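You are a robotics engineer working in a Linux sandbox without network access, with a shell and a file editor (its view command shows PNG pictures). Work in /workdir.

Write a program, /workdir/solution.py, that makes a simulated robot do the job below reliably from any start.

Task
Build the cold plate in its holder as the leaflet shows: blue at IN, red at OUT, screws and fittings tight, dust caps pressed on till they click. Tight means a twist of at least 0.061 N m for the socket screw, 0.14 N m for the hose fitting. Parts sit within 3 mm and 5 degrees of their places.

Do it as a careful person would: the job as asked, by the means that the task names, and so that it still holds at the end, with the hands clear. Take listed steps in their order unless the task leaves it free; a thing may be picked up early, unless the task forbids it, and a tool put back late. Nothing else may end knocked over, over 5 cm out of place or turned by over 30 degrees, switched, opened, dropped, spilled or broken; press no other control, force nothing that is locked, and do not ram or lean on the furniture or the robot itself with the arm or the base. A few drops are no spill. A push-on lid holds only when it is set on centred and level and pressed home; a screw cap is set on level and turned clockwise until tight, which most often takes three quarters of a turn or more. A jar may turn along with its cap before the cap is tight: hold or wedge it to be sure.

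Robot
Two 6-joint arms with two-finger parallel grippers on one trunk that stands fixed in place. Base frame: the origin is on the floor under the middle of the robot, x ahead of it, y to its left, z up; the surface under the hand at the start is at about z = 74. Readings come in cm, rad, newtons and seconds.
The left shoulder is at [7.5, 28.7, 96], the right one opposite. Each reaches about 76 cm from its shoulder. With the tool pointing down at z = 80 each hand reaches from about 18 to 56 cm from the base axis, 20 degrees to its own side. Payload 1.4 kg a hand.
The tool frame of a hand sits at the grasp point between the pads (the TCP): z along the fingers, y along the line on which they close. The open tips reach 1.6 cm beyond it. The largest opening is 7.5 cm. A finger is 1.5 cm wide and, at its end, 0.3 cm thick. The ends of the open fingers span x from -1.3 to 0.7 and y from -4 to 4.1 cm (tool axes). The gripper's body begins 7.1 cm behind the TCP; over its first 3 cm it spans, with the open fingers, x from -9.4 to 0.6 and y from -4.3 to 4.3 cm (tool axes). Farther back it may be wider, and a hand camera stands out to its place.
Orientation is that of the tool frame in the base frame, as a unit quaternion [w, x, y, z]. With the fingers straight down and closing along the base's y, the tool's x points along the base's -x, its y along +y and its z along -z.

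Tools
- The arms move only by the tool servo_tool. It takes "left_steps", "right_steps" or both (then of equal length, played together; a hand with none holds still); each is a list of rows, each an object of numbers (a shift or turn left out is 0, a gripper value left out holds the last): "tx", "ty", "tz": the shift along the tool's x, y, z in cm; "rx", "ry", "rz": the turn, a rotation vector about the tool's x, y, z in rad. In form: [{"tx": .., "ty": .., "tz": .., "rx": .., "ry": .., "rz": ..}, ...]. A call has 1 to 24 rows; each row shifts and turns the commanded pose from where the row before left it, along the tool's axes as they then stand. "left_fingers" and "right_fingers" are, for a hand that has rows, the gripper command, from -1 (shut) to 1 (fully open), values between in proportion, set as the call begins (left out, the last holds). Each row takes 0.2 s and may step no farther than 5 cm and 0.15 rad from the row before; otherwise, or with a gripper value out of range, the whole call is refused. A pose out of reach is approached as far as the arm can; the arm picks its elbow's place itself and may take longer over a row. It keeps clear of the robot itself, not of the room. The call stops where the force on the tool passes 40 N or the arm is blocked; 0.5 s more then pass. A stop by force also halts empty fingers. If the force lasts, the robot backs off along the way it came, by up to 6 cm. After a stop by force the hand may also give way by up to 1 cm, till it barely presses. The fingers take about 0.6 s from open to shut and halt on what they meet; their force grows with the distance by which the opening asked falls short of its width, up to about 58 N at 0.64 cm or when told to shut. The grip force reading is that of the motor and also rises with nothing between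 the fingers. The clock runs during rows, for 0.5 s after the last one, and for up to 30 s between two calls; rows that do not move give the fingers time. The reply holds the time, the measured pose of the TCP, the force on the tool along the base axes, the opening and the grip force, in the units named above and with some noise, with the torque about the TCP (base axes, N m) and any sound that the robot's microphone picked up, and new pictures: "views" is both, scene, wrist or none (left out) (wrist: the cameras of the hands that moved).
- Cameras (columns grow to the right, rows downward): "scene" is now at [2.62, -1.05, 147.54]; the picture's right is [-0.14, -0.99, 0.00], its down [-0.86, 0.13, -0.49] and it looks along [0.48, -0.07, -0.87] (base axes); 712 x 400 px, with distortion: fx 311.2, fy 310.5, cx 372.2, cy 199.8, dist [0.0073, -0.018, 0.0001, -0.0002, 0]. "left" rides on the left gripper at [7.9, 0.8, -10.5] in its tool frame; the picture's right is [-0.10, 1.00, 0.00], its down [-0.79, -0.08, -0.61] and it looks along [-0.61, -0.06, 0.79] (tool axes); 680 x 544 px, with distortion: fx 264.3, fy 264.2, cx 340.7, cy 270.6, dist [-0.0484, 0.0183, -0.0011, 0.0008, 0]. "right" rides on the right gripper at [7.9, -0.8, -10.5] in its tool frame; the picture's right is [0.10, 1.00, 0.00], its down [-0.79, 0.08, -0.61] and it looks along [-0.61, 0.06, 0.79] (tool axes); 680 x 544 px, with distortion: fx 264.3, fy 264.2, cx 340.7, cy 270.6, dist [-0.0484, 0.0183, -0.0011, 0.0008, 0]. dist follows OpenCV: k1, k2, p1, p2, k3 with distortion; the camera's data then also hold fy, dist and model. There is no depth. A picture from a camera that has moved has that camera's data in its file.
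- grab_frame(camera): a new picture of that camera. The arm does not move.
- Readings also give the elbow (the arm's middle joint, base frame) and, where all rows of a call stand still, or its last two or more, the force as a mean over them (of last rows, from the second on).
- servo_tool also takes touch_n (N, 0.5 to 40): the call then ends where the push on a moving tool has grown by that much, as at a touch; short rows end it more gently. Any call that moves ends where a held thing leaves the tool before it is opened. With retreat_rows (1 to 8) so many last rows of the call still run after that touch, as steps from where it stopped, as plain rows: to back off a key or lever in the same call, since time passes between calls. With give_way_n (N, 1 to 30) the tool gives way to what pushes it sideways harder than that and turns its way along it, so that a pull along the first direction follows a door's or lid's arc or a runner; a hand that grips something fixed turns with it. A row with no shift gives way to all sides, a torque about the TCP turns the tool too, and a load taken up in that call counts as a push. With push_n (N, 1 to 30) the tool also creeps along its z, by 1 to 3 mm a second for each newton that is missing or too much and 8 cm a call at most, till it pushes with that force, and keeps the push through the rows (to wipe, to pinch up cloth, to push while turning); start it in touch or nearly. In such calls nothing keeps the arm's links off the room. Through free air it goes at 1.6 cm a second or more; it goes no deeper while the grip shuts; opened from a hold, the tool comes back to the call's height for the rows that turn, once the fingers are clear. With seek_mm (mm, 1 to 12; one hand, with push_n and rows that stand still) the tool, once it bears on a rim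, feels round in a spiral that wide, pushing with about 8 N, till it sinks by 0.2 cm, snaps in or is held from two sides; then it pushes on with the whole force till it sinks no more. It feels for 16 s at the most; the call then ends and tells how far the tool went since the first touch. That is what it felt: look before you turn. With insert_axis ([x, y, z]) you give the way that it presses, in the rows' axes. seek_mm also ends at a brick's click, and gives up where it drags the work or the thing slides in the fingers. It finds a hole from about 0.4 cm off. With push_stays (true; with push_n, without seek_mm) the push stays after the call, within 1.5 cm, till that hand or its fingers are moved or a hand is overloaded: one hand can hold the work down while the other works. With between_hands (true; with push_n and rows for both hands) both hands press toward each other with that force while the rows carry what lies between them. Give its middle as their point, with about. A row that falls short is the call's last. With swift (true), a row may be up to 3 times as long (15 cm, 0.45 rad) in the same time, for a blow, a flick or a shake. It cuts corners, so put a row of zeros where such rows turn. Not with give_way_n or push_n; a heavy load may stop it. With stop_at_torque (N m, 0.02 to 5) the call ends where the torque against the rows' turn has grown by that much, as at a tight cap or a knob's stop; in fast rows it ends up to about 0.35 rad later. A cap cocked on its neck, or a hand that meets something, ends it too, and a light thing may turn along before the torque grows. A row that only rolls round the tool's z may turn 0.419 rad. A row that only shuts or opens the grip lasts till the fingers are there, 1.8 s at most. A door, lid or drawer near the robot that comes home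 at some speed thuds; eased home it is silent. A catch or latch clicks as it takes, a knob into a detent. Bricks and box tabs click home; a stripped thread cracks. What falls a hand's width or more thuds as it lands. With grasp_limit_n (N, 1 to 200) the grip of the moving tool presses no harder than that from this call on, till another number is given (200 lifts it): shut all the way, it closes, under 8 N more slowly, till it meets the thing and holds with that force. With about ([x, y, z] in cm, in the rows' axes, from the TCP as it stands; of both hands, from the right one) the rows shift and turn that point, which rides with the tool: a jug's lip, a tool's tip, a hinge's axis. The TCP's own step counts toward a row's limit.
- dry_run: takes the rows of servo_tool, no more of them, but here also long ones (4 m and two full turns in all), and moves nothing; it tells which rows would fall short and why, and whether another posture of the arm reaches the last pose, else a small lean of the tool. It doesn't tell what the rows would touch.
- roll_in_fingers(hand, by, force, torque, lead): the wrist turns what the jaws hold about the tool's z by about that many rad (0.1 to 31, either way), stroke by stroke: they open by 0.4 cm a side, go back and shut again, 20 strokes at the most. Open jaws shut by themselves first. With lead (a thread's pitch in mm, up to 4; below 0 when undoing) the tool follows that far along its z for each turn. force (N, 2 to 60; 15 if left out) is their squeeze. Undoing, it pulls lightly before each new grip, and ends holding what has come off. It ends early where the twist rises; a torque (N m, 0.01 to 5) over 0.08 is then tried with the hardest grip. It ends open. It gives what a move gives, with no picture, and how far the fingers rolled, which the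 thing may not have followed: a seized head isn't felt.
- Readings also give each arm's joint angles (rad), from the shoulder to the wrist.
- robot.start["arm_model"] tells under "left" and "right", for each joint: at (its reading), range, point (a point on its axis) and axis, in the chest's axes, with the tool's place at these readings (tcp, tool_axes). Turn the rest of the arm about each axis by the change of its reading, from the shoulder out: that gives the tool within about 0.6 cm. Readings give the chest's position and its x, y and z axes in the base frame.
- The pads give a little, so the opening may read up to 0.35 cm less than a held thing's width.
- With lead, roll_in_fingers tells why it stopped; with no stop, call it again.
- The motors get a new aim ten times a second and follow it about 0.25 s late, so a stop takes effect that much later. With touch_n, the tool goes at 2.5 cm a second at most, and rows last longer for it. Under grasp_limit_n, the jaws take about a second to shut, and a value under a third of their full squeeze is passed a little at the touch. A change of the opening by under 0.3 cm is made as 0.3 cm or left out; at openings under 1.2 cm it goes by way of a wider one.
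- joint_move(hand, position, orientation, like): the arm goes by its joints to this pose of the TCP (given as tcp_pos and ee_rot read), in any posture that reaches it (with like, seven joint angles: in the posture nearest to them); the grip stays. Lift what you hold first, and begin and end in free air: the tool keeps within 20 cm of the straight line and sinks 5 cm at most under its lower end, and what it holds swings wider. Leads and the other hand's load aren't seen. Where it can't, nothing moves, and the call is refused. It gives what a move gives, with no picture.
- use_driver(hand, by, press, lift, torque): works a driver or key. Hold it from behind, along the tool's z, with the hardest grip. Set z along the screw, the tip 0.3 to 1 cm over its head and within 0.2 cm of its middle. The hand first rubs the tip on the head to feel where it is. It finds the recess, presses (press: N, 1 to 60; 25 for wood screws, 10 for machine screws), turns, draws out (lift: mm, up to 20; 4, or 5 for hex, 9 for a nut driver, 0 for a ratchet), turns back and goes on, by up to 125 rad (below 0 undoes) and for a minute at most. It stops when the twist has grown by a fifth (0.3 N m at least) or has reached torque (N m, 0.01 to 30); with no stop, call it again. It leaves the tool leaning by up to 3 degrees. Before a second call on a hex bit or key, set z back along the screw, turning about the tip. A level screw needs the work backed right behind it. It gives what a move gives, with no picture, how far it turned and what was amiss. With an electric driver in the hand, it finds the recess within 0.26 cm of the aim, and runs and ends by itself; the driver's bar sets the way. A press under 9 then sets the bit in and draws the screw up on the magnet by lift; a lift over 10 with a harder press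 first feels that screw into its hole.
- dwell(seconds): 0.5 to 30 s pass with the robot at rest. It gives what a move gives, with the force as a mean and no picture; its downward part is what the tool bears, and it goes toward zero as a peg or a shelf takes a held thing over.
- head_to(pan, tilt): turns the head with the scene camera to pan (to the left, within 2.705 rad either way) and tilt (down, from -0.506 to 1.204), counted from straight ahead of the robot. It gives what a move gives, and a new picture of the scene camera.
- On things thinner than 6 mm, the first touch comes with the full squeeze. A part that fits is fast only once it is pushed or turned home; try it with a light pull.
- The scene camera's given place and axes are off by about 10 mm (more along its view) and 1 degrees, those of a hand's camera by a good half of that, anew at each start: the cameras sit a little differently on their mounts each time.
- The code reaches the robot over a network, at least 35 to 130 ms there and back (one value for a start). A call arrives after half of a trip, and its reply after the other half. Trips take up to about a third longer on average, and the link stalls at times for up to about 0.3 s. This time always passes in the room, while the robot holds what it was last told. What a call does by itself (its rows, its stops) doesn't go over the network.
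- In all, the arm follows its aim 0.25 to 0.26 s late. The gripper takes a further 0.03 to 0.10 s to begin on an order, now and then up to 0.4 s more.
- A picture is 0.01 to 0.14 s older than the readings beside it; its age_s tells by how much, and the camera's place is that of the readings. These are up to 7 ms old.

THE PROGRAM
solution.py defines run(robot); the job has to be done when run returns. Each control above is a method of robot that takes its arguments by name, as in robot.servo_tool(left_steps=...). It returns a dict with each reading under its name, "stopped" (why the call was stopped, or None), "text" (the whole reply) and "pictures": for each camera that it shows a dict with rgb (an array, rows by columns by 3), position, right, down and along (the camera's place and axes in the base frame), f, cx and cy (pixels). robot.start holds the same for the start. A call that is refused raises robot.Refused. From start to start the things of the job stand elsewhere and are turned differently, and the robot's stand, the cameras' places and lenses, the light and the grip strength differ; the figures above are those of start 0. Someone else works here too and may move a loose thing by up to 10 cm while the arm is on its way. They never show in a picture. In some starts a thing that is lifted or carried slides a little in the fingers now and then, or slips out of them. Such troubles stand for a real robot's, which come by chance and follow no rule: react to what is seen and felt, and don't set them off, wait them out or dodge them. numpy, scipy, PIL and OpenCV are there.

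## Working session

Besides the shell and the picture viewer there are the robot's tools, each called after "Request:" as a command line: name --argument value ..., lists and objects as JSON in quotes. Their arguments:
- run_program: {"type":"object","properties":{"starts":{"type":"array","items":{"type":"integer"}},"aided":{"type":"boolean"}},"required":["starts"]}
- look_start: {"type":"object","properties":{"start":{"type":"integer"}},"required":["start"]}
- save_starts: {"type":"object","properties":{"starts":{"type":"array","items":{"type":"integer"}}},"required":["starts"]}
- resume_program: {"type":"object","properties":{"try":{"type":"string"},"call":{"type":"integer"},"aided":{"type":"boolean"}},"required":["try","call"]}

Start 0 reads:
clock: 0.0
left_tcp_pos: [25.31, 10.2, 101.61]
left_ee_rot: [0.0, 0.002, 1.0, -0.003]
left_wrist_force: [0.0, 0.1, -0.1]
left_ft_torque: [0.02, 0.01, 0.0]
left_grip_width: 7.51
left_gripper_force: 0.0
left_joint angles: [0.695, 0.147, 0.0, 1.525, 1.468, 1.567, 0.691]
left_elbow: [10.49, 26.29, 122.1]
right_tcp_pos: [29.74, -15.08, 98.29]
right_ee_rot: [0.0, -0.001, 1.0, 0.004]
right_wrist_force: [-0.3, -0.4, -0.3]
right_ft_torque: [0.01, -0.02, -0.01]
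right_grip_width: 7.51
right_gripper_force: 0.1
right_joint angles: [0.483, 0.171, 0.0, 1.627, 1.339, 1.564, 0.482]
right_elbow: [11.8, -27.0, 121.99]
chest position: [0.01, -0.01, 96.02]
chest axes: [[1.0, 0.0, 0.0], [0.0, 1.0, 0.0], [0.0, 0.0, 1.0]]
head pan, tilt: [-0.145, 1.061]
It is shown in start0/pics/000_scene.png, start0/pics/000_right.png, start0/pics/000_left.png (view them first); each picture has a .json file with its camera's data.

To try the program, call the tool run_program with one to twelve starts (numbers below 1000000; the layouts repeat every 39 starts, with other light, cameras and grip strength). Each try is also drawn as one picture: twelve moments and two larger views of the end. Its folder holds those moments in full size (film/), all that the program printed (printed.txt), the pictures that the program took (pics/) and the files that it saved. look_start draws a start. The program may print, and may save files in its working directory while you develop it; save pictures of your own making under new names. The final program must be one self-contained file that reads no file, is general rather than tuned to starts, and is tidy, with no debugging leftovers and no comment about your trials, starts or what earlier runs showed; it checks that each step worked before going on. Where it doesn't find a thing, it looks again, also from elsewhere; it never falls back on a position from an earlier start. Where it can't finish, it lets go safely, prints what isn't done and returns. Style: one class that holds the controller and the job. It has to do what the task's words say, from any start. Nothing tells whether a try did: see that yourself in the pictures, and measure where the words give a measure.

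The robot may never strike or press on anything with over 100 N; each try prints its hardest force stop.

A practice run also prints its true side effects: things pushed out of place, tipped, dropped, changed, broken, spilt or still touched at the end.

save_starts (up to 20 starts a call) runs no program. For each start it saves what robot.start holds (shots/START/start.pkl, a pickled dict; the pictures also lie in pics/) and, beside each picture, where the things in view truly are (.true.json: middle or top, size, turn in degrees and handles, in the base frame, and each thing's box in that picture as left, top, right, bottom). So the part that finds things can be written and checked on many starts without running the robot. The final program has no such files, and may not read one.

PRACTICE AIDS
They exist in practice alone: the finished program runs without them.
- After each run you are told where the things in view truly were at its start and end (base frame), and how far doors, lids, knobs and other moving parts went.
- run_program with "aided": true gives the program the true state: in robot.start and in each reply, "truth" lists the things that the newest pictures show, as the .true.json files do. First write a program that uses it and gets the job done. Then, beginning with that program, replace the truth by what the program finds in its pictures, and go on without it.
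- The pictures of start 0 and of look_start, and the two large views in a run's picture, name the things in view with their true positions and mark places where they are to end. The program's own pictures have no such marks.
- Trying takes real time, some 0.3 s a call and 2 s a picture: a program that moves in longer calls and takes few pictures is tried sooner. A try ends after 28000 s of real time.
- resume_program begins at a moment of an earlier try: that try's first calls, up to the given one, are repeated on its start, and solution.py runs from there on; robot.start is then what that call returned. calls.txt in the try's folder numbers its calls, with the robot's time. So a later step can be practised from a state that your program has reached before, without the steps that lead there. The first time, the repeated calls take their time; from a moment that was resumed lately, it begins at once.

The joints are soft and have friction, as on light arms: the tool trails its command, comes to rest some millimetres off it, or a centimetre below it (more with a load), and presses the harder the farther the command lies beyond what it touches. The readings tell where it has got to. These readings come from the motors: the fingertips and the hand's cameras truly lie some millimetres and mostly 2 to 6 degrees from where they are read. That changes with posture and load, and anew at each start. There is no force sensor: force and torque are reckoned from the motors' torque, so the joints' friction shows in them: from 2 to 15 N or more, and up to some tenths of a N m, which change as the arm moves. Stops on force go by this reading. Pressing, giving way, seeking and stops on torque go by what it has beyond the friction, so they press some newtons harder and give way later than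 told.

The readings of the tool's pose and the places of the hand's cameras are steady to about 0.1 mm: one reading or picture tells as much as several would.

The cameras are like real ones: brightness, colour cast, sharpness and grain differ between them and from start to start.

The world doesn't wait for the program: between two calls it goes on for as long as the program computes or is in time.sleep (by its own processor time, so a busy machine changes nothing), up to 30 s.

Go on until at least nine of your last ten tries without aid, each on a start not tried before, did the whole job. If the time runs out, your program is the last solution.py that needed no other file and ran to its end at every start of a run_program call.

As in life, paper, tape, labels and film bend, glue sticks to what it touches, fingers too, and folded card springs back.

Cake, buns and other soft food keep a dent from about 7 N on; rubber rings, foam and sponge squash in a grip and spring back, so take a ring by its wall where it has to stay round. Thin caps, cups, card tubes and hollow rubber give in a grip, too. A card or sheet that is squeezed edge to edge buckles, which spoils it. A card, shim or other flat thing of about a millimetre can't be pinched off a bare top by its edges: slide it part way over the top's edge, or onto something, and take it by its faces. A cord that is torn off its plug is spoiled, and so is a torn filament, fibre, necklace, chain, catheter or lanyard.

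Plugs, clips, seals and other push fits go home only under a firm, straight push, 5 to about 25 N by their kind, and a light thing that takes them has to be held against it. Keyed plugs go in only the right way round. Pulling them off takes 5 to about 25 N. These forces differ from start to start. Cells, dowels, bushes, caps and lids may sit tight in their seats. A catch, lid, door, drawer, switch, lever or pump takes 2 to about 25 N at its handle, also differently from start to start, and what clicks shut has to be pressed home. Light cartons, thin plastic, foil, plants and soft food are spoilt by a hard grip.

```bash
cd /workdir && ls -laR . | head -50 && cat start0/pics/*.json
```

```text
.:
total 16
drwxr-xr-x  4 agent agent 4096 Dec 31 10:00 .
drwxr-xr-x 22 root  root  4096 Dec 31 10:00 ..
drwxr-xr-x  2 agent agent 4096 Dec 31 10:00 pics
drwxr-xr-x  3 agent agent 4096 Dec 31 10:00 start0

./pics:
total 8
drwxr-xr-x 2 agent agent 4096 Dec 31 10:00 .
drwxr-xr-x 4 agent agent 4096 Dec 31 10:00 ..

./start0:
total 12
drwxr-xr-x 3 agent agent 4096 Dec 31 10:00 .
drwxr-xr-x 4 agent agent 4096 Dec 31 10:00 ..
drwxr-xr-x 2 agent agent 4096 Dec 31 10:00 pics

./start0/pics:
total 1376
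drwxr-xr-x 2 agent agent   4096 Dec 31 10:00 .
drwxr-xr-x 3 agent agent   4096 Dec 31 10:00 ..
-rw-r--r-- 1 agent agent    276 Jan  1  1970 000_left.json
-rw-r--r-- 1 agent agent 460096 Jan  1  1970 000_left.png
-rw-r--r-- 1 agent agent    276 Jan  1  1970 000_right.json
-rw-r--r-- 1 agent agent 463327 Jan  1  1970 000_right.png
-rw-r--r-- 1 agent agent    273 Jan  1  1970 000_scene.json
-rw-r--r-- 1 agent agent 454780 Jan  1  1970 000_scene.png
{"position": [17.19, 11.05, 112.07], "right": [0.1021, 0.9948, -0.0058], "down": [0.7859, -0.0771, 0.6136], "along": [0.6099, -0.0673, -0.7896], "f": 264.3, "cx": 340.7, "cy": 270.6, "fy": 264.2, "dist": [-0.0484, 0.0183, -0.0011, 0.0008, 0], "model": "radial", "age_s": 0.02}{"position": [21.87, -15.91, 108.81], "right": [-0.0985, 0.9951, 0.0076], "down": [0.7864, 0.0732, 0.6134], "along": [0.6099, 0.0665, -0.7897], "f": 264.3, "cx": 340.7, "cy": 270.6, "fy": 264.2, "dist": [-0.0484, 0.0183, -0.0011, 0.0008, 0], "model": "radial", "age_s": 0.018}{"position": [2.62, -1.05, 147.54], "right": [-0.1442, -0.9896, 0.0], "down": [-0.8642, 0.1259, -0.4871], "along": [0.482, -0.0702, -0.8733], "f": 311.2, "cx": 372.2, "cy": 199.8, "fy": 310.5, "dist": [0.0073, -0.018, 0.0001, -0.0002, 0], "model": "radial", "age_s": 0.016}
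```

View /workdir/start0/pics/000_scene.png

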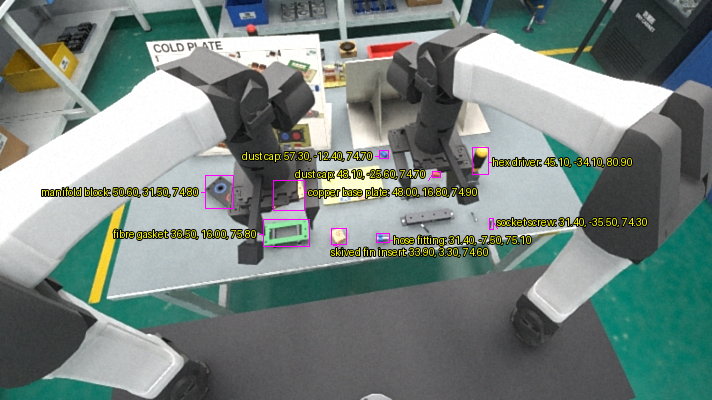

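View /workdir/start0/pics/000_right.png

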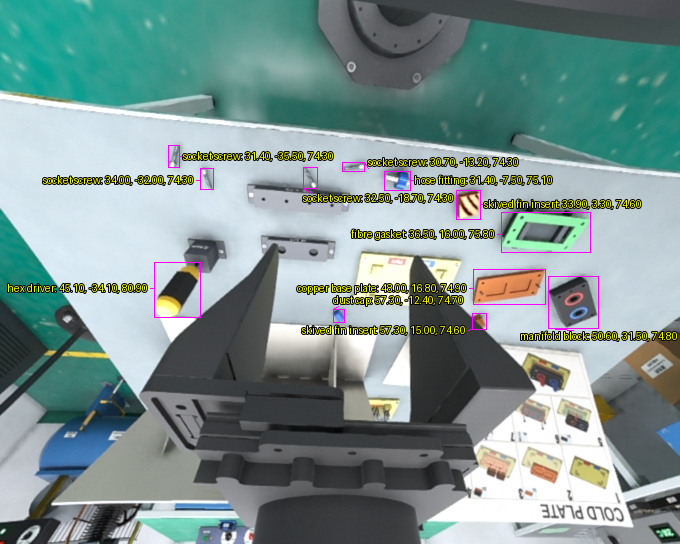

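View /workdir/start0/pics/000_left.png

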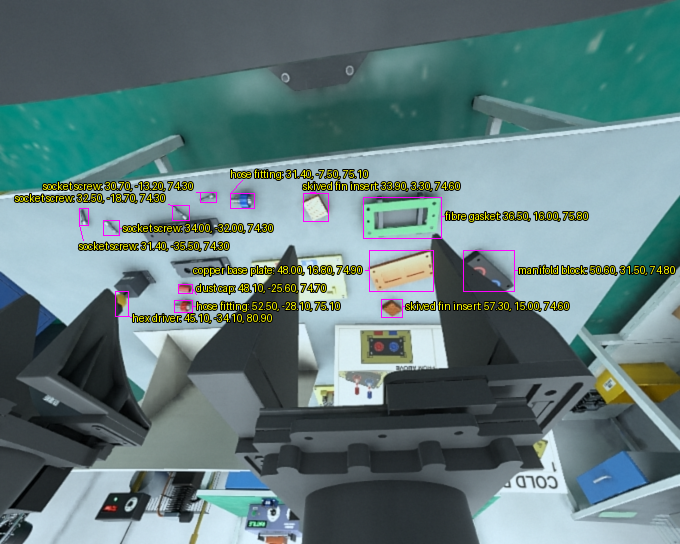

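Request:
save_starts --starts '[0,1,2,3,4,5,6,7,8,9,10,11,12,13,14,15,16,17,18,19]'

```text
shots/0: start.pkl, pics/000_scene.true.json, pics/000_right.true.json, pics/000_left.true.json
shots/1: start.pkl, pics/000_scene.true.json, pics/000_right.true.json, pics/000_left.true.json
shots/2: start.pkl, pics/000_scene.true.json, pics/000_right.true.json, pics/000_left.true.json
shots/3: start.pkl, pics/000_scene.true.json, pics/000_right.true.json, pics/000_left.true.json
shots/4: start.pkl, pics/000_scene.true.json, pics/000_right.true.json, pics/000_left.true.json
shots/5: start.pkl, pics/000_scene.true.json, pics/000_right.true.json, pics/000_left.true.json
shots/6: start.pkl, pics/000_scene.true.json, pics/000_right.true.json, pics/000_left.true.json
shots/7: start.pkl, pics/000_scene.true.json, pics/000_right.true.json, pics/000_left.true.json
shots/8: start.pkl, pics/000_scene.true.json, pics/000_right.true.json, pics/000_left.true.json
shots/9: start.pkl, pics/000_scene.true.json, pics/000_right.true.json, pics/000_left.true.json
shots/10: start.pkl, pics/000_scene.true.json, pics/000_right.true.json, pics/000_left.true.json
shots/11: start.pkl, pics/000_scene.true.json, pics/000_right.true.json, pics/000_left.true.json
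shots/12: start.pkl, pics/000_scene.true.json, pics/000_right.true.json, pics/000_left.true.json
shots/13: start.pkl, pics/000_scene.true.json, pics/000_right.true.json, pics/000_left.true.json
shots/14: start.pkl, pics/000_scene.true.json, pics/000_right.true.json, pics/000_left.true.json
shots/15: start.pkl, pics/000_scene.true.json, pics/000_right.true.json, pics/000_left.true.json
shots/16: start.pkl, pics/000_scene.true.json, pics/000_right.true.json, pics/000_left.true.json
shots/17: start.pkl, pics/000_scene.true.json, pics/000_right.true.json, pics/000_left.true.json
shots/18: start.pkl, pics/000_scene.true.json, pics/000_right.true.json, pics/000_left.true.json
shots/19: start.pkl, pics/000_scene.true.json, pics/000_right.true.json, pics/000_left.true.json
```

Request:
look_start --start 1

```text
clock: 0.0
left_tcp_pos: [29.83, 15.52, 100.49]
left_ee_rot: [0.005, 0.001, 1.0, 0.002]
left_wrist_force: [0.0, 0.1, 0.3]
left_ft_torque: [0.01, -0.04, -0.01]
left_grip_width: 7.5
left_gripper_force: 0.1
left_joint angles: [0.478, 0.169, 0.0, 1.541, 1.424, 1.58, 0.476]
left_elbow: [11.71, 26.98, 121.99]
right_tcp_pos: [30.56, -13.52, 100.11]
right_ee_rot: [0.001, -0.001, 1.0, 0.004]
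right_wrist_force: [0.5, -1.3, -0.4]
right_ft_torque: [-0.01, -0.01, 0.01]
right_grip_width: 7.5
right_gripper_force: 0.1
right_joint angles: [0.515, 0.232, 0.0, 1.482, 1.422, 1.564, 0.513]
right_elbow: [12.99, -26.0, 121.7]
chest position: [0.0, 0.0, 96.01]
chest axes: [[1.0, 0.0, 0.0], [0.0, 1.0, 0.0], [0.0, 0.0, 1.0]]
head pan, tilt: [0.124, 1.066]
pictures: runs/002_start1/pics/000_scene.png, runs/002_start1/pics/000_right.png, runs/002_start1/pics/000_left.png
```

```bash
cd /workdir && ls -R shots/0 runs; python3 -c "
import json
for c in ['scene','right','left']:
    d=json.load(open(f'shots/0/pics/000_{c}.true.json'))
    print(c)
    if isinstance(d,list):
        for x in d: print(x)
    else: print(json.dumps(d))
"; python3 -c "
import pickle
d=pickle.load(open('/workdir/shots/0/start.pkl','rb'))
for k,v in d.items():
    if k=='pictures':
        for c in v: print(c,{kk:(vv if kk!='rgb' else vv.shape) for kk,vv in v[c].items()})
    else: print(k,':',v)
"; nproc; free -g; python3 -V; pip list 2>/dev/null
```

```text
runs:
002_start1

runs/002_start1:
pics

runs/002_start1/pics:
000_left.json
000_left.png
000_right.json
000_right.png
000_scene.json
000_scene.png

shots/0:
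pics
start.pkl

shots/0/pics:
000_left.json
000_left.png
000_left.true.json
000_right.json
000_right.png
000_right.true.json
000_scene.json
000_scene.png
000_scene.true.json
scene
{"time_s": 0.0, "things": [{"name": "copper base plate", "centre": [48.0, 16.8, 74.9], "size": [11.2, 5.6, 1.8], "yaw": 105.0, "tilt": 0, "foot_top_z": [74.0, 75.7], "box": [273, 180, 304, 210]}, {"name": "skived fin insert", "centre": [33.9, 3.3, 74.6], "size": [3.2, 2.6, 1.3], "yaw": -160.0, "tilt": 0, "foot_top_z": [74.0, 75.3], "box": [331, 228, 346, 244]}, {"name": "skived fin insert", "centre": [57.3, 15.0, 74.6], "size": [3.2, 2.6, 1.3], "yaw": 40.0, "tilt": 0, "foot_top_z": [74.0, 75.3]}, {"name": "fibre gasket", "centre": [36.5, 16.0, 75.8], "size": [11.2, 5.6, 0.2], "yaw": -90.0, "tilt": 0, "foot_top_z": [75.7, 75.9], "box": [263, 219, 309, 246]}, {"name": "manifold block", "centre": [50.6, 31.5, 74.8], "size": [11.2, 5.6, 1.6], "yaw": -135.0, "tilt": 0, "foot_top_z": [74.0, 75.6], "box": [205, 175, 233, 208]}, {"name": "socket screw", "centre": [32.5, -18.7, 74.3], "size": [0.8, 0.8, 2.7], "yaw": 124.0, "tilt": 85, "foot_top_z": [73.7, 74.9]}, {"name": "socket screw", "centre": [30.7, -13.2, 74.3], "size": [0.8, 0.8, 2.7], "yaw": -146.0, "tilt": 85, "foot_top_z": [73.7, 74.9]}, {"name": "socket screw", "centre": [31.4, -35.5, 74.3], "size": [0.8, 0.8, 2.7], "yaw": -134.0, "tilt": 85, "foot_top_z": [73.7, 74.9], "box": [489, 218, 493, 229]}, {"name": "socket screw", "centre": [34.0, -32.0, 74.3], "size": [0.8, 0.8, 2.7], "yaw": -61.0, "tilt": 85, "foot_top_z": [73.7, 74.9]}, {"name": "hose fitting", "centre": [31.4, -7.5, 75.1], "size": [2.2, 2.2, 3.2], "yaw": -97.0, "tilt": 90, "foot_top_z": [74.0, 76.2], "box": [376, 233, 389, 242]}, {"name": "dust cap", "centre": [57.3, -12.4, 74.7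], "size": [1.4, 1.4, 2.0], "yaw": 34.0, "tilt": 90, "foot_top_z": [74.0, 75.4], "box": [379, 150, 388, 158]}, {"name": "hose fitting", "centre": [52.5, -28.1, 75.1], "size": [2.2, 2.2, 3.2], "yaw": -105.0, "tilt": 90, "foot_top_z": [74.0, 76.2]}, {"name": "dust cap", "centre": [48.1, -25.6, 74.7], "size": [1.4, 1.4, 2.0], "yaw": 72.0, "tilt": 90, "foot_top_z": [74.0, 75.4], "box": [432, 171, 440, 177]}, {"name": "hex driver", "centre": [45.1, -34.1, 80.9], "size": [3.2, 2.8, 13.0], "yaw": -90.0, "tilt": 2, "foot_top_z": [74.4, 87.5], "box": [472, 147, 488, 174]}]}
right
{"time_s": 0.0, "things": [{"name": "copper base plate", "centre": [48.0, 16.8, 74.9], "size": [11.2, 5.6, 1.8], "yaw": 105.0, "tilt": 0, "foot_top_z": [74.0, 75.7], "box": [473, 269, 545, 304]}, {"name": "skived fin insert", "centre": [33.9, 3.3, 74.6], "size": [3.2, 2.6, 1.3], "yaw": -160.0, "tilt": 0, "foot_top_z": [74.0, 75.3], "box": [456, 190, 480, 219]}, {"name": "skived fin insert", "centre": [57.3, 15.0, 74.6], "size": [3.2, 2.6, 1.3], "yaw": 40.0, "tilt": 0, "foot_top_z": [74.0, 75.3], "box": [472, 313, 486, 329]}, {"name": "fibre gasket", "centre": [36.5, 16.0, 75.8], "size": [11.2, 5.6, 0.2], "yaw": -90.0, "tilt": 0, "foot_top_z": [75.7, 75.9], "box": [501, 212, 590, 252]}, {"name": "manifold block", "centre": [50.6, 31.5, 74.8], "size": [11.2, 5.6, 1.6], "yaw": -135.0, "tilt": 0, "foot_top_z": [74.0, 75.6], "box": [548, 276, 598, 328]}, {"name": "socket screw", "centre": [32.5, -18.7, 74.3], "size": [0.8, 0.8, 2.7], "yaw": 124.0, "tilt": 85, "foot_top_z": [73.7, 74.9], "box": [303, 167, 317, 188]}, {"name": "socket screw", "centre": [30.7, -13.2, 74.3], "size": [0.8, 0.8, 2.7], "yaw": -146.0, "tilt": 85, "foot_top_z": [73.7, 74.9], "box": [342, 162, 364, 171]}, {"name": "socket screw", "centre":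 [31.4, -35.5, 74.3], "size": [0.8, 0.8, 2.7], "yaw": -134.0, "tilt": 85, "foot_top_z": [73.7, 74.9], "box": [168, 145, 179, 167]}, {"name": "socket screw", "centre": [34.0, -32.0, 74.3], "size": [0.8, 0.8, 2.7], "yaw": -61.0, "tilt": 85, "foot_top_z": [73.7, 74.9], "box": [200, 168, 213, 189]}, {"name": "hose fitting", "centre": [31.4, -7.5, 75.1], "size": [2.2, 2.2, 3.2], "yaw": -97.0, "tilt": 90, "foot_top_z": [74.0, 76.2], "box": [384, 171, 410, 190]}, {"name": "dust cap", "centre": [57.3, -12.4, 74.7], "size": [1.4, 1.4, 2.0], "yaw": 34.0, "tilt": 90, "foot_top_z": [74.0, 75.4], "box": [333, 309, 344, 322]}, {"name": "hose fitting", "centre": [52.5, -28.1, 75.1], "size": [2.2, 2.2, 3.2], "yaw": -105.0, "tilt": 90, "foot_top_z": [74.0, 76.2]}, {"name": "dust cap", "centre": [48.1, -25.6, 74.7], "size": [1.4, 1.4, 2.0], "yaw": 72.0, "tilt": 90, "foot_top_z": [74.0, 75.4]}, {"name": "hex driver", "centre": [45.1, -34.1, 80.9], "size": [3.2, 2.8, 13.0], "yaw": -90.0, "tilt": 2, "foot_top_z": [74.4, 87.5], "box": [154, 262, 200, 317]}]}
left
{"time_s": 0.0, "things": [{"name": "copper base plate", "centre": [48.0, 16.8, 74.9], "size": [11.2, 5.6, 1.8], "yaw": 105.0, "tilt": 0, "foot_top_z": [74.0, 75.7], "box": [369, 250, 433, 291]}, {"name": "skived fin insert", "centre": [33.9, 3.3, 74.6], "size": [3.2, 2.6, 1.3], "yaw": -160.0, "tilt": 0, "foot_top_z": [74.0, 75.3], "box": [303, 193, 328, 221]}, {"name": "skived fin insert", "centre": [57.3, 15.0, 74.6], "size": [3.2, 2.6, 1.3], "yaw": 40.0, "tilt": 0, "foot_top_z": [74.0, 75.3], "box": [381, 299, 402, 317]}, {"name": "fibre gasket", "centre": [36.5, 16.0, 75.8], "size": [11.2, 5.6, 0.2], "yaw": -90.0, "tilt": 0, "foot_top_z": [75.7, 75.9], "box": [363, 197, 441, 238]}, {"name": "manifold block", "centre": [50.6, 31.5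, 74.8], "size": [11.2, 5.6, 1.6], "yaw": -135.0, "tilt": 0, "foot_top_z": [74.0, 75.6], "box": [463, 250, 514, 291]}, {"name": "socket screw", "centre": [32.5, -18.7, 74.3], "size": [0.8, 0.8, 2.7], "yaw": 124.0, "tilt": 85, "foot_top_z": [73.7, 74.9], "box": [172, 205, 189, 220]}, {"name": "socket screw", "centre": [30.7, -13.2, 74.3], "size": [0.8, 0.8, 2.7], "yaw": -146.0, "tilt": 85, "foot_top_z": [73.7, 74.9], "box": [200, 192, 216, 202]}, {"name": "socket screw", "centre": [31.4, -35.5, 74.3], "size": [0.8, 0.8, 2.7], "yaw": -134.0, "tilt": 85, "foot_top_z": [73.7, 74.9], "box": [79, 208, 88, 225]}, {"name": "socket screw", "centre": [34.0, -32.0, 74.3], "size": [0.8, 0.8, 2.7], "yaw": -61.0, "tilt": 85, "foot_top_z": [73.7, 74.9], "box": [103, 220, 119, 235]}, {"name": "hose fitting", "centre": [31.4, -7.5, 75.1], "size": [2.2, 2.2, 3.2], "yaw": -97.0, "tilt": 90, "foot_top_z": [74.0, 76.2], "box": [230, 193, 254, 208]}, {"name": "dust cap", "centre": [57.3, -12.4, 74.7], "size": [1.4, 1.4, 2.0], "yaw": 34.0, "tilt": 90, "foot_top_z": [74.0, 75.4]}, {"name": "hose fitting", "centre": [52.5, -28.1, 75.1], "size": [2.2, 2.2, 3.2], "yaw": -105.0, "tilt": 90, "foot_top_z": [74.0, 76.2], "box": [174, 300, 192, 312]}, {"name": "dust cap", "centre": [48.1, -25.6, 74.7], "size": [1.4, 1.4, 2.0], "yaw": 72.0, "tilt": 90, "foot_top_z": [74.0, 75.4], "box": [178, 284, 192, 293]}, {"name": "hex driver", "centre": [45.1, -34.1, 80.9], "size": [3.2, 2.8, 13.0], "yaw": -90.0, "tilt": 2, "foot_top_z": [74.4, 87.5], "box": [115, 291, 128, 316]}]}
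stopped : None
text : clock: 0.0
left_tcp_pos: [25.31, 10.2, 101.61]
left_ee_rot: [0.0, 0.002, 1.0, -0.003]
left_wrist_force: [0.0, 0.1, -0.1]
left_ft_torque: [0.02, 0.01, 0.0]
left_grip_width: 7.51
left_gripper_force: 0.0
left_joint angles: [0.695, 0.147, 0.0, 1.525, 1.468, 1.567, 0.691]
left_elbow: [10.49, 26.29, 122.1]
right_tcp_pos: [29.74, -15.08, 98.29]
right_ee_rot: [0.0, -0.001, 1.0, 0.004]
right_wrist_force: [-0.3, -0.4, -0.3]
right_ft_torque: [0.01, -0.02, -0.01]
right_grip_width: 7.51
right_gripper_force: 0.1
right_joint angles: [0.483, 0.171, 0.0, 1.627, 1.339, 1.564, 0.482]
right_elbow: [11.8, -27.0, 121.99]
chest position: [0.01, -0.01, 96.02]
chest axes: [[1.0, 0.0, 0.0], [0.0, 1.0, 0.0], [0.0, 0.0, 1.0]]
head pan, tilt: [-0.145, 1.061]
clock : 0.0
left_tcp_pos : [25.31, 10.2, 101.61]
left_ee_rot : [0.0, 0.002, 1.0, -0.003]
left_wrist_force : [0.0, 0.1, -0.1]
left_ft_torque : [0.02, 0.01, 0.0]
left_grip_width : 7.51
left_gripper_force : 0.0
left_joint angles : [0.695, 0.147, 0.0, 1.525, 1.468, 1.567, 0.691]
left_elbow : [10.49, 26.29, 122.1]
right_tcp_pos : [29.74, -15.08, 98.29]
right_ee_rot : [0.0, -0.001, 1.0, 0.004]
right_wrist_force : [-0.3, -0.4, -0.3]
right_ft_torque : [0.01, -0.02, -0.01]
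right_grip_width : 7.51
right_gripper_force : 0.1
right_joint angles : [0.483, 0.171, 0.0, 1.627, 1.339, 1.564, 0.482]
right_elbow : [11.8, -27.0, 121.99]
chest position : [0.01, -0.01, 96.02]
chest axes : [[1.0, 0.0, 0.0], [0.0, 1.0, 0.0], [0.0, 0.0, 1.0]]
head pan, tilt : [-0.145, 1.061]
scene {'position': array([  2.62,  -1.05, 147.54]), 'right': array([-0.1442, -0.9896,  0.    ]), 'down': array([-0.8642,  0.1259, -0.4871]), 'along': array([ 0.482 , -0.0702, -0.8733]), 'f': 311.2, 'cx': 372.2, 'cy': 199.8, 'fy': 310.5, 'dist': array([ 0.0073, -0.018 ,  0.0001, -0.0002,  0.    ]), 'model': 'radial', 'age_s': 0.016, 'rgb': (400, 712, 3)}
right {'position': array([ 21.87, -15.91, 108.81]), 'right': array([-0.0985,  0.9951,  0.0076]), 'down': array([0.7864, 0.0732, 0.6134]), 'along': array([ 0.6099,  0.0665, -0.7897]), 'f': 264.3, 'cx': 340.7, 'cy': 270.6, 'fy': 264.2, 'dist': array([-0.0484,  0.0183, -0.0011,  0.0008,  0.    ]), 'model': 'radial', 'age_s': 0.018, 'rgb': (544, 680, 3)}
left {'position': array([ 17.19,  11.05, 112.07]), 'right': array([ 0.1021,  0.9948, -0.0058]), 'down': array([ 0.7859, -0.0771,  0.6136]), 'along': array([ 0.6099, -0.0673, -0.7896]), 'f': 264.3, 'cx': 340.7, 'cy': 270.6, 'fy': 264.2, 'dist': array([-0.0484,  0.0183, -0.0011,  0.0008,  0.    ]), 'model': 'radial', 'age_s': 0.02, 'rgb': (544, 680, 3)}
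arm_model : {'left': {'at': [0.69464, 0.14573, 0.0, 1.52455, 1.46765, 1.56748, 0.69098], 'range': [[-2.58309, 3.01942], [-1.53589, 2.05949], [0.0, 0.0], [0.03491, 3.05433], [-1.53589, 1.53589], [0.03491, 3.10669], [-2.05949, 2.05949]], 'point': [[6.0, 30.0, -4.09], [7.53, 28.72, 0.0], [7.53, 28.72, 0.0], [10.48, 26.26, 26.12], [29.67, 10.28, 29.66], [32.72, 7.73, 22.27], [29.69, 10.24, 18.73]], 'axis': [[0.0, 0.0, -1.0], [0.6402, 0.7682, 0.0], [0.0, 0.0, 0.0], [0.6402, 0.7682, 0.0], [0.6402, 0.7682, 0.0], [0.7682, -0.6401, 0.0037], [-0.0007, 0.0049, 1.0]], 'slides': [False, False, False, False, False, False, False], 'tcp': [25.3, 10.19, 5.62], 'tool_axes': [[-1.0, 0.0037, -0.0008], [0.0037, 1.0, -0.0049], [0.0007, -0.0049, -1.0]]}, 'right': {'at': [0.48363, 0.17174, 0.0, 1.62682, 1.33849, 1.56329, 0.48171], 'range': [[-2.58309, 3.01942], [-1.53589, 2.05949], [0.0, 0.0], [0.03491, 3.05433], [-1.53589, 1.53589], [0.03491, 3.10669], [-2.05949, 2.05949]], 'point': [[6.0, -30.0, -4.09], [7.77, -29.07, 0.0], [7.77, -29.07, 0.0], [11.76, -26.97, 26.01], [34.09, -15.24, 26.32], [37.62, -13.39, 18.94], [34.13, -15.2, 15.39]], 'axis': [[0.0, 0.0, 1.0], [-0.465, 0.8853, 0.0], [0.0, 0.0, 0.0], [-0.465, 0.8853, 0.0], [-0.465, 0.8853, 0.0], [-0.8853, -0.465, -0.0045], [0.0005, 0.0088, -1.0]], 'slides': [False, False, False, False, False, False, False], 'tcp': [29.73, -15.09, 2.29], 'tool_axes': [[-1.0, -0.002, -0.0005], [-0.002, 1.0, 0.0088], [0.0005, 0.0088, -1.0]]}}
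2
               total        used        free      shared  buff/cache   available
Mem:               3           0           3           0           0           3
Swap:              0           0           0
Python 3.13.15
```

View /workdir/runs/002_start1/pics/000_scene.png

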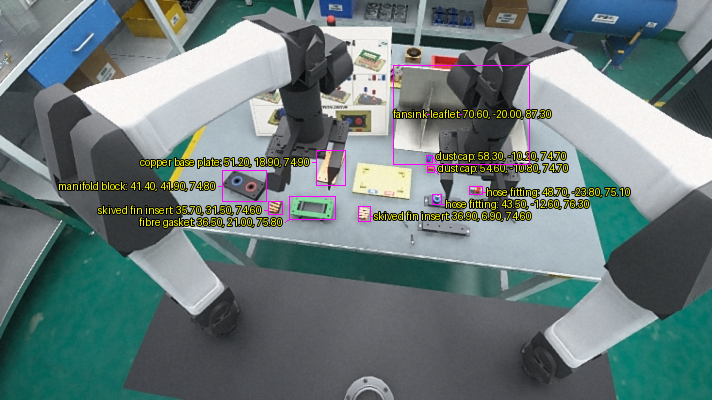

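Request:
save_starts --starts '[20,21,22,23,24,25,26,27,28,29,30,31,32,33,34,35,36,37,38,39]'

```text
shots/20: start.pkl, pics/000_scene.true.json, pics/000_right.true.json, pics/000_left.true.json
shots/21: start.pkl, pics/000_scene.true.json, pics/000_right.true.json, pics/000_left.true.json
shots/22: start.pkl, pics/000_scene.true.json, pics/000_right.true.json, pics/000_left.true.json
shots/23: start.pkl, pics/000_scene.true.json, pics/000_right.true.json, pics/000_left.true.json
shots/24: start.pkl, pics/000_scene.true.json, pics/000_right.true.json, pics/000_left.true.json
shots/25: start.pkl, pics/000_scene.true.json, pics/000_right.true.json, pics/000_left.true.json
shots/26: start.pkl, pics/000_scene.true.json, pics/000_right.true.json, pics/000_left.true.json
shots/27: start.pkl, pics/000_scene.true.json, pics/000_right.true.json, pics/000_left.true.json
shots/28: start.pkl, pics/000_scene.true.json, pics/000_right.true.json, pics/000_left.true.json
shots/29: start.pkl, pics/000_scene.true.json, pics/000_right.true.json, pics/000_left.true.json
shots/30: start.pkl, pics/000_scene.true.json, pics/000_right.true.json, pics/000_left.true.json
shots/31: start.pkl, pics/000_scene.true.json, pics/000_right.true.json, pics/000_left.true.json
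shots/32: start.pkl, pics/000_scene.true.json, pics/000_right.true.json, pics/000_left.true.json
shots/33: start.pkl, pics/000_scene.true.json, pics/000_right.true.json, pics/000_left.true.json
shots/34: start.pkl, pics/000_scene.true.json, pics/000_right.true.json, pics/000_left.true.json
shots/35: start.pkl, pics/000_scene.true.json, pics/000_right.true.json, pics/000_left.true.json
shots/36: start.pkl, pics/000_scene.true.json, pics/000_right.true.json, pics/000_left.true.json
shots/37: start.pkl, pics/000_scene.true.json, pics/000_right.true.json, pics/000_left.true.json
shots/38: start.pkl, pics/000_scene.true.json, pics/000_right.true.json, pics/000_left.true.json
shots/39: start.pkl, pics/000_scene.true.json, pics/000_right.true.json, pics/000_left.true.json
```

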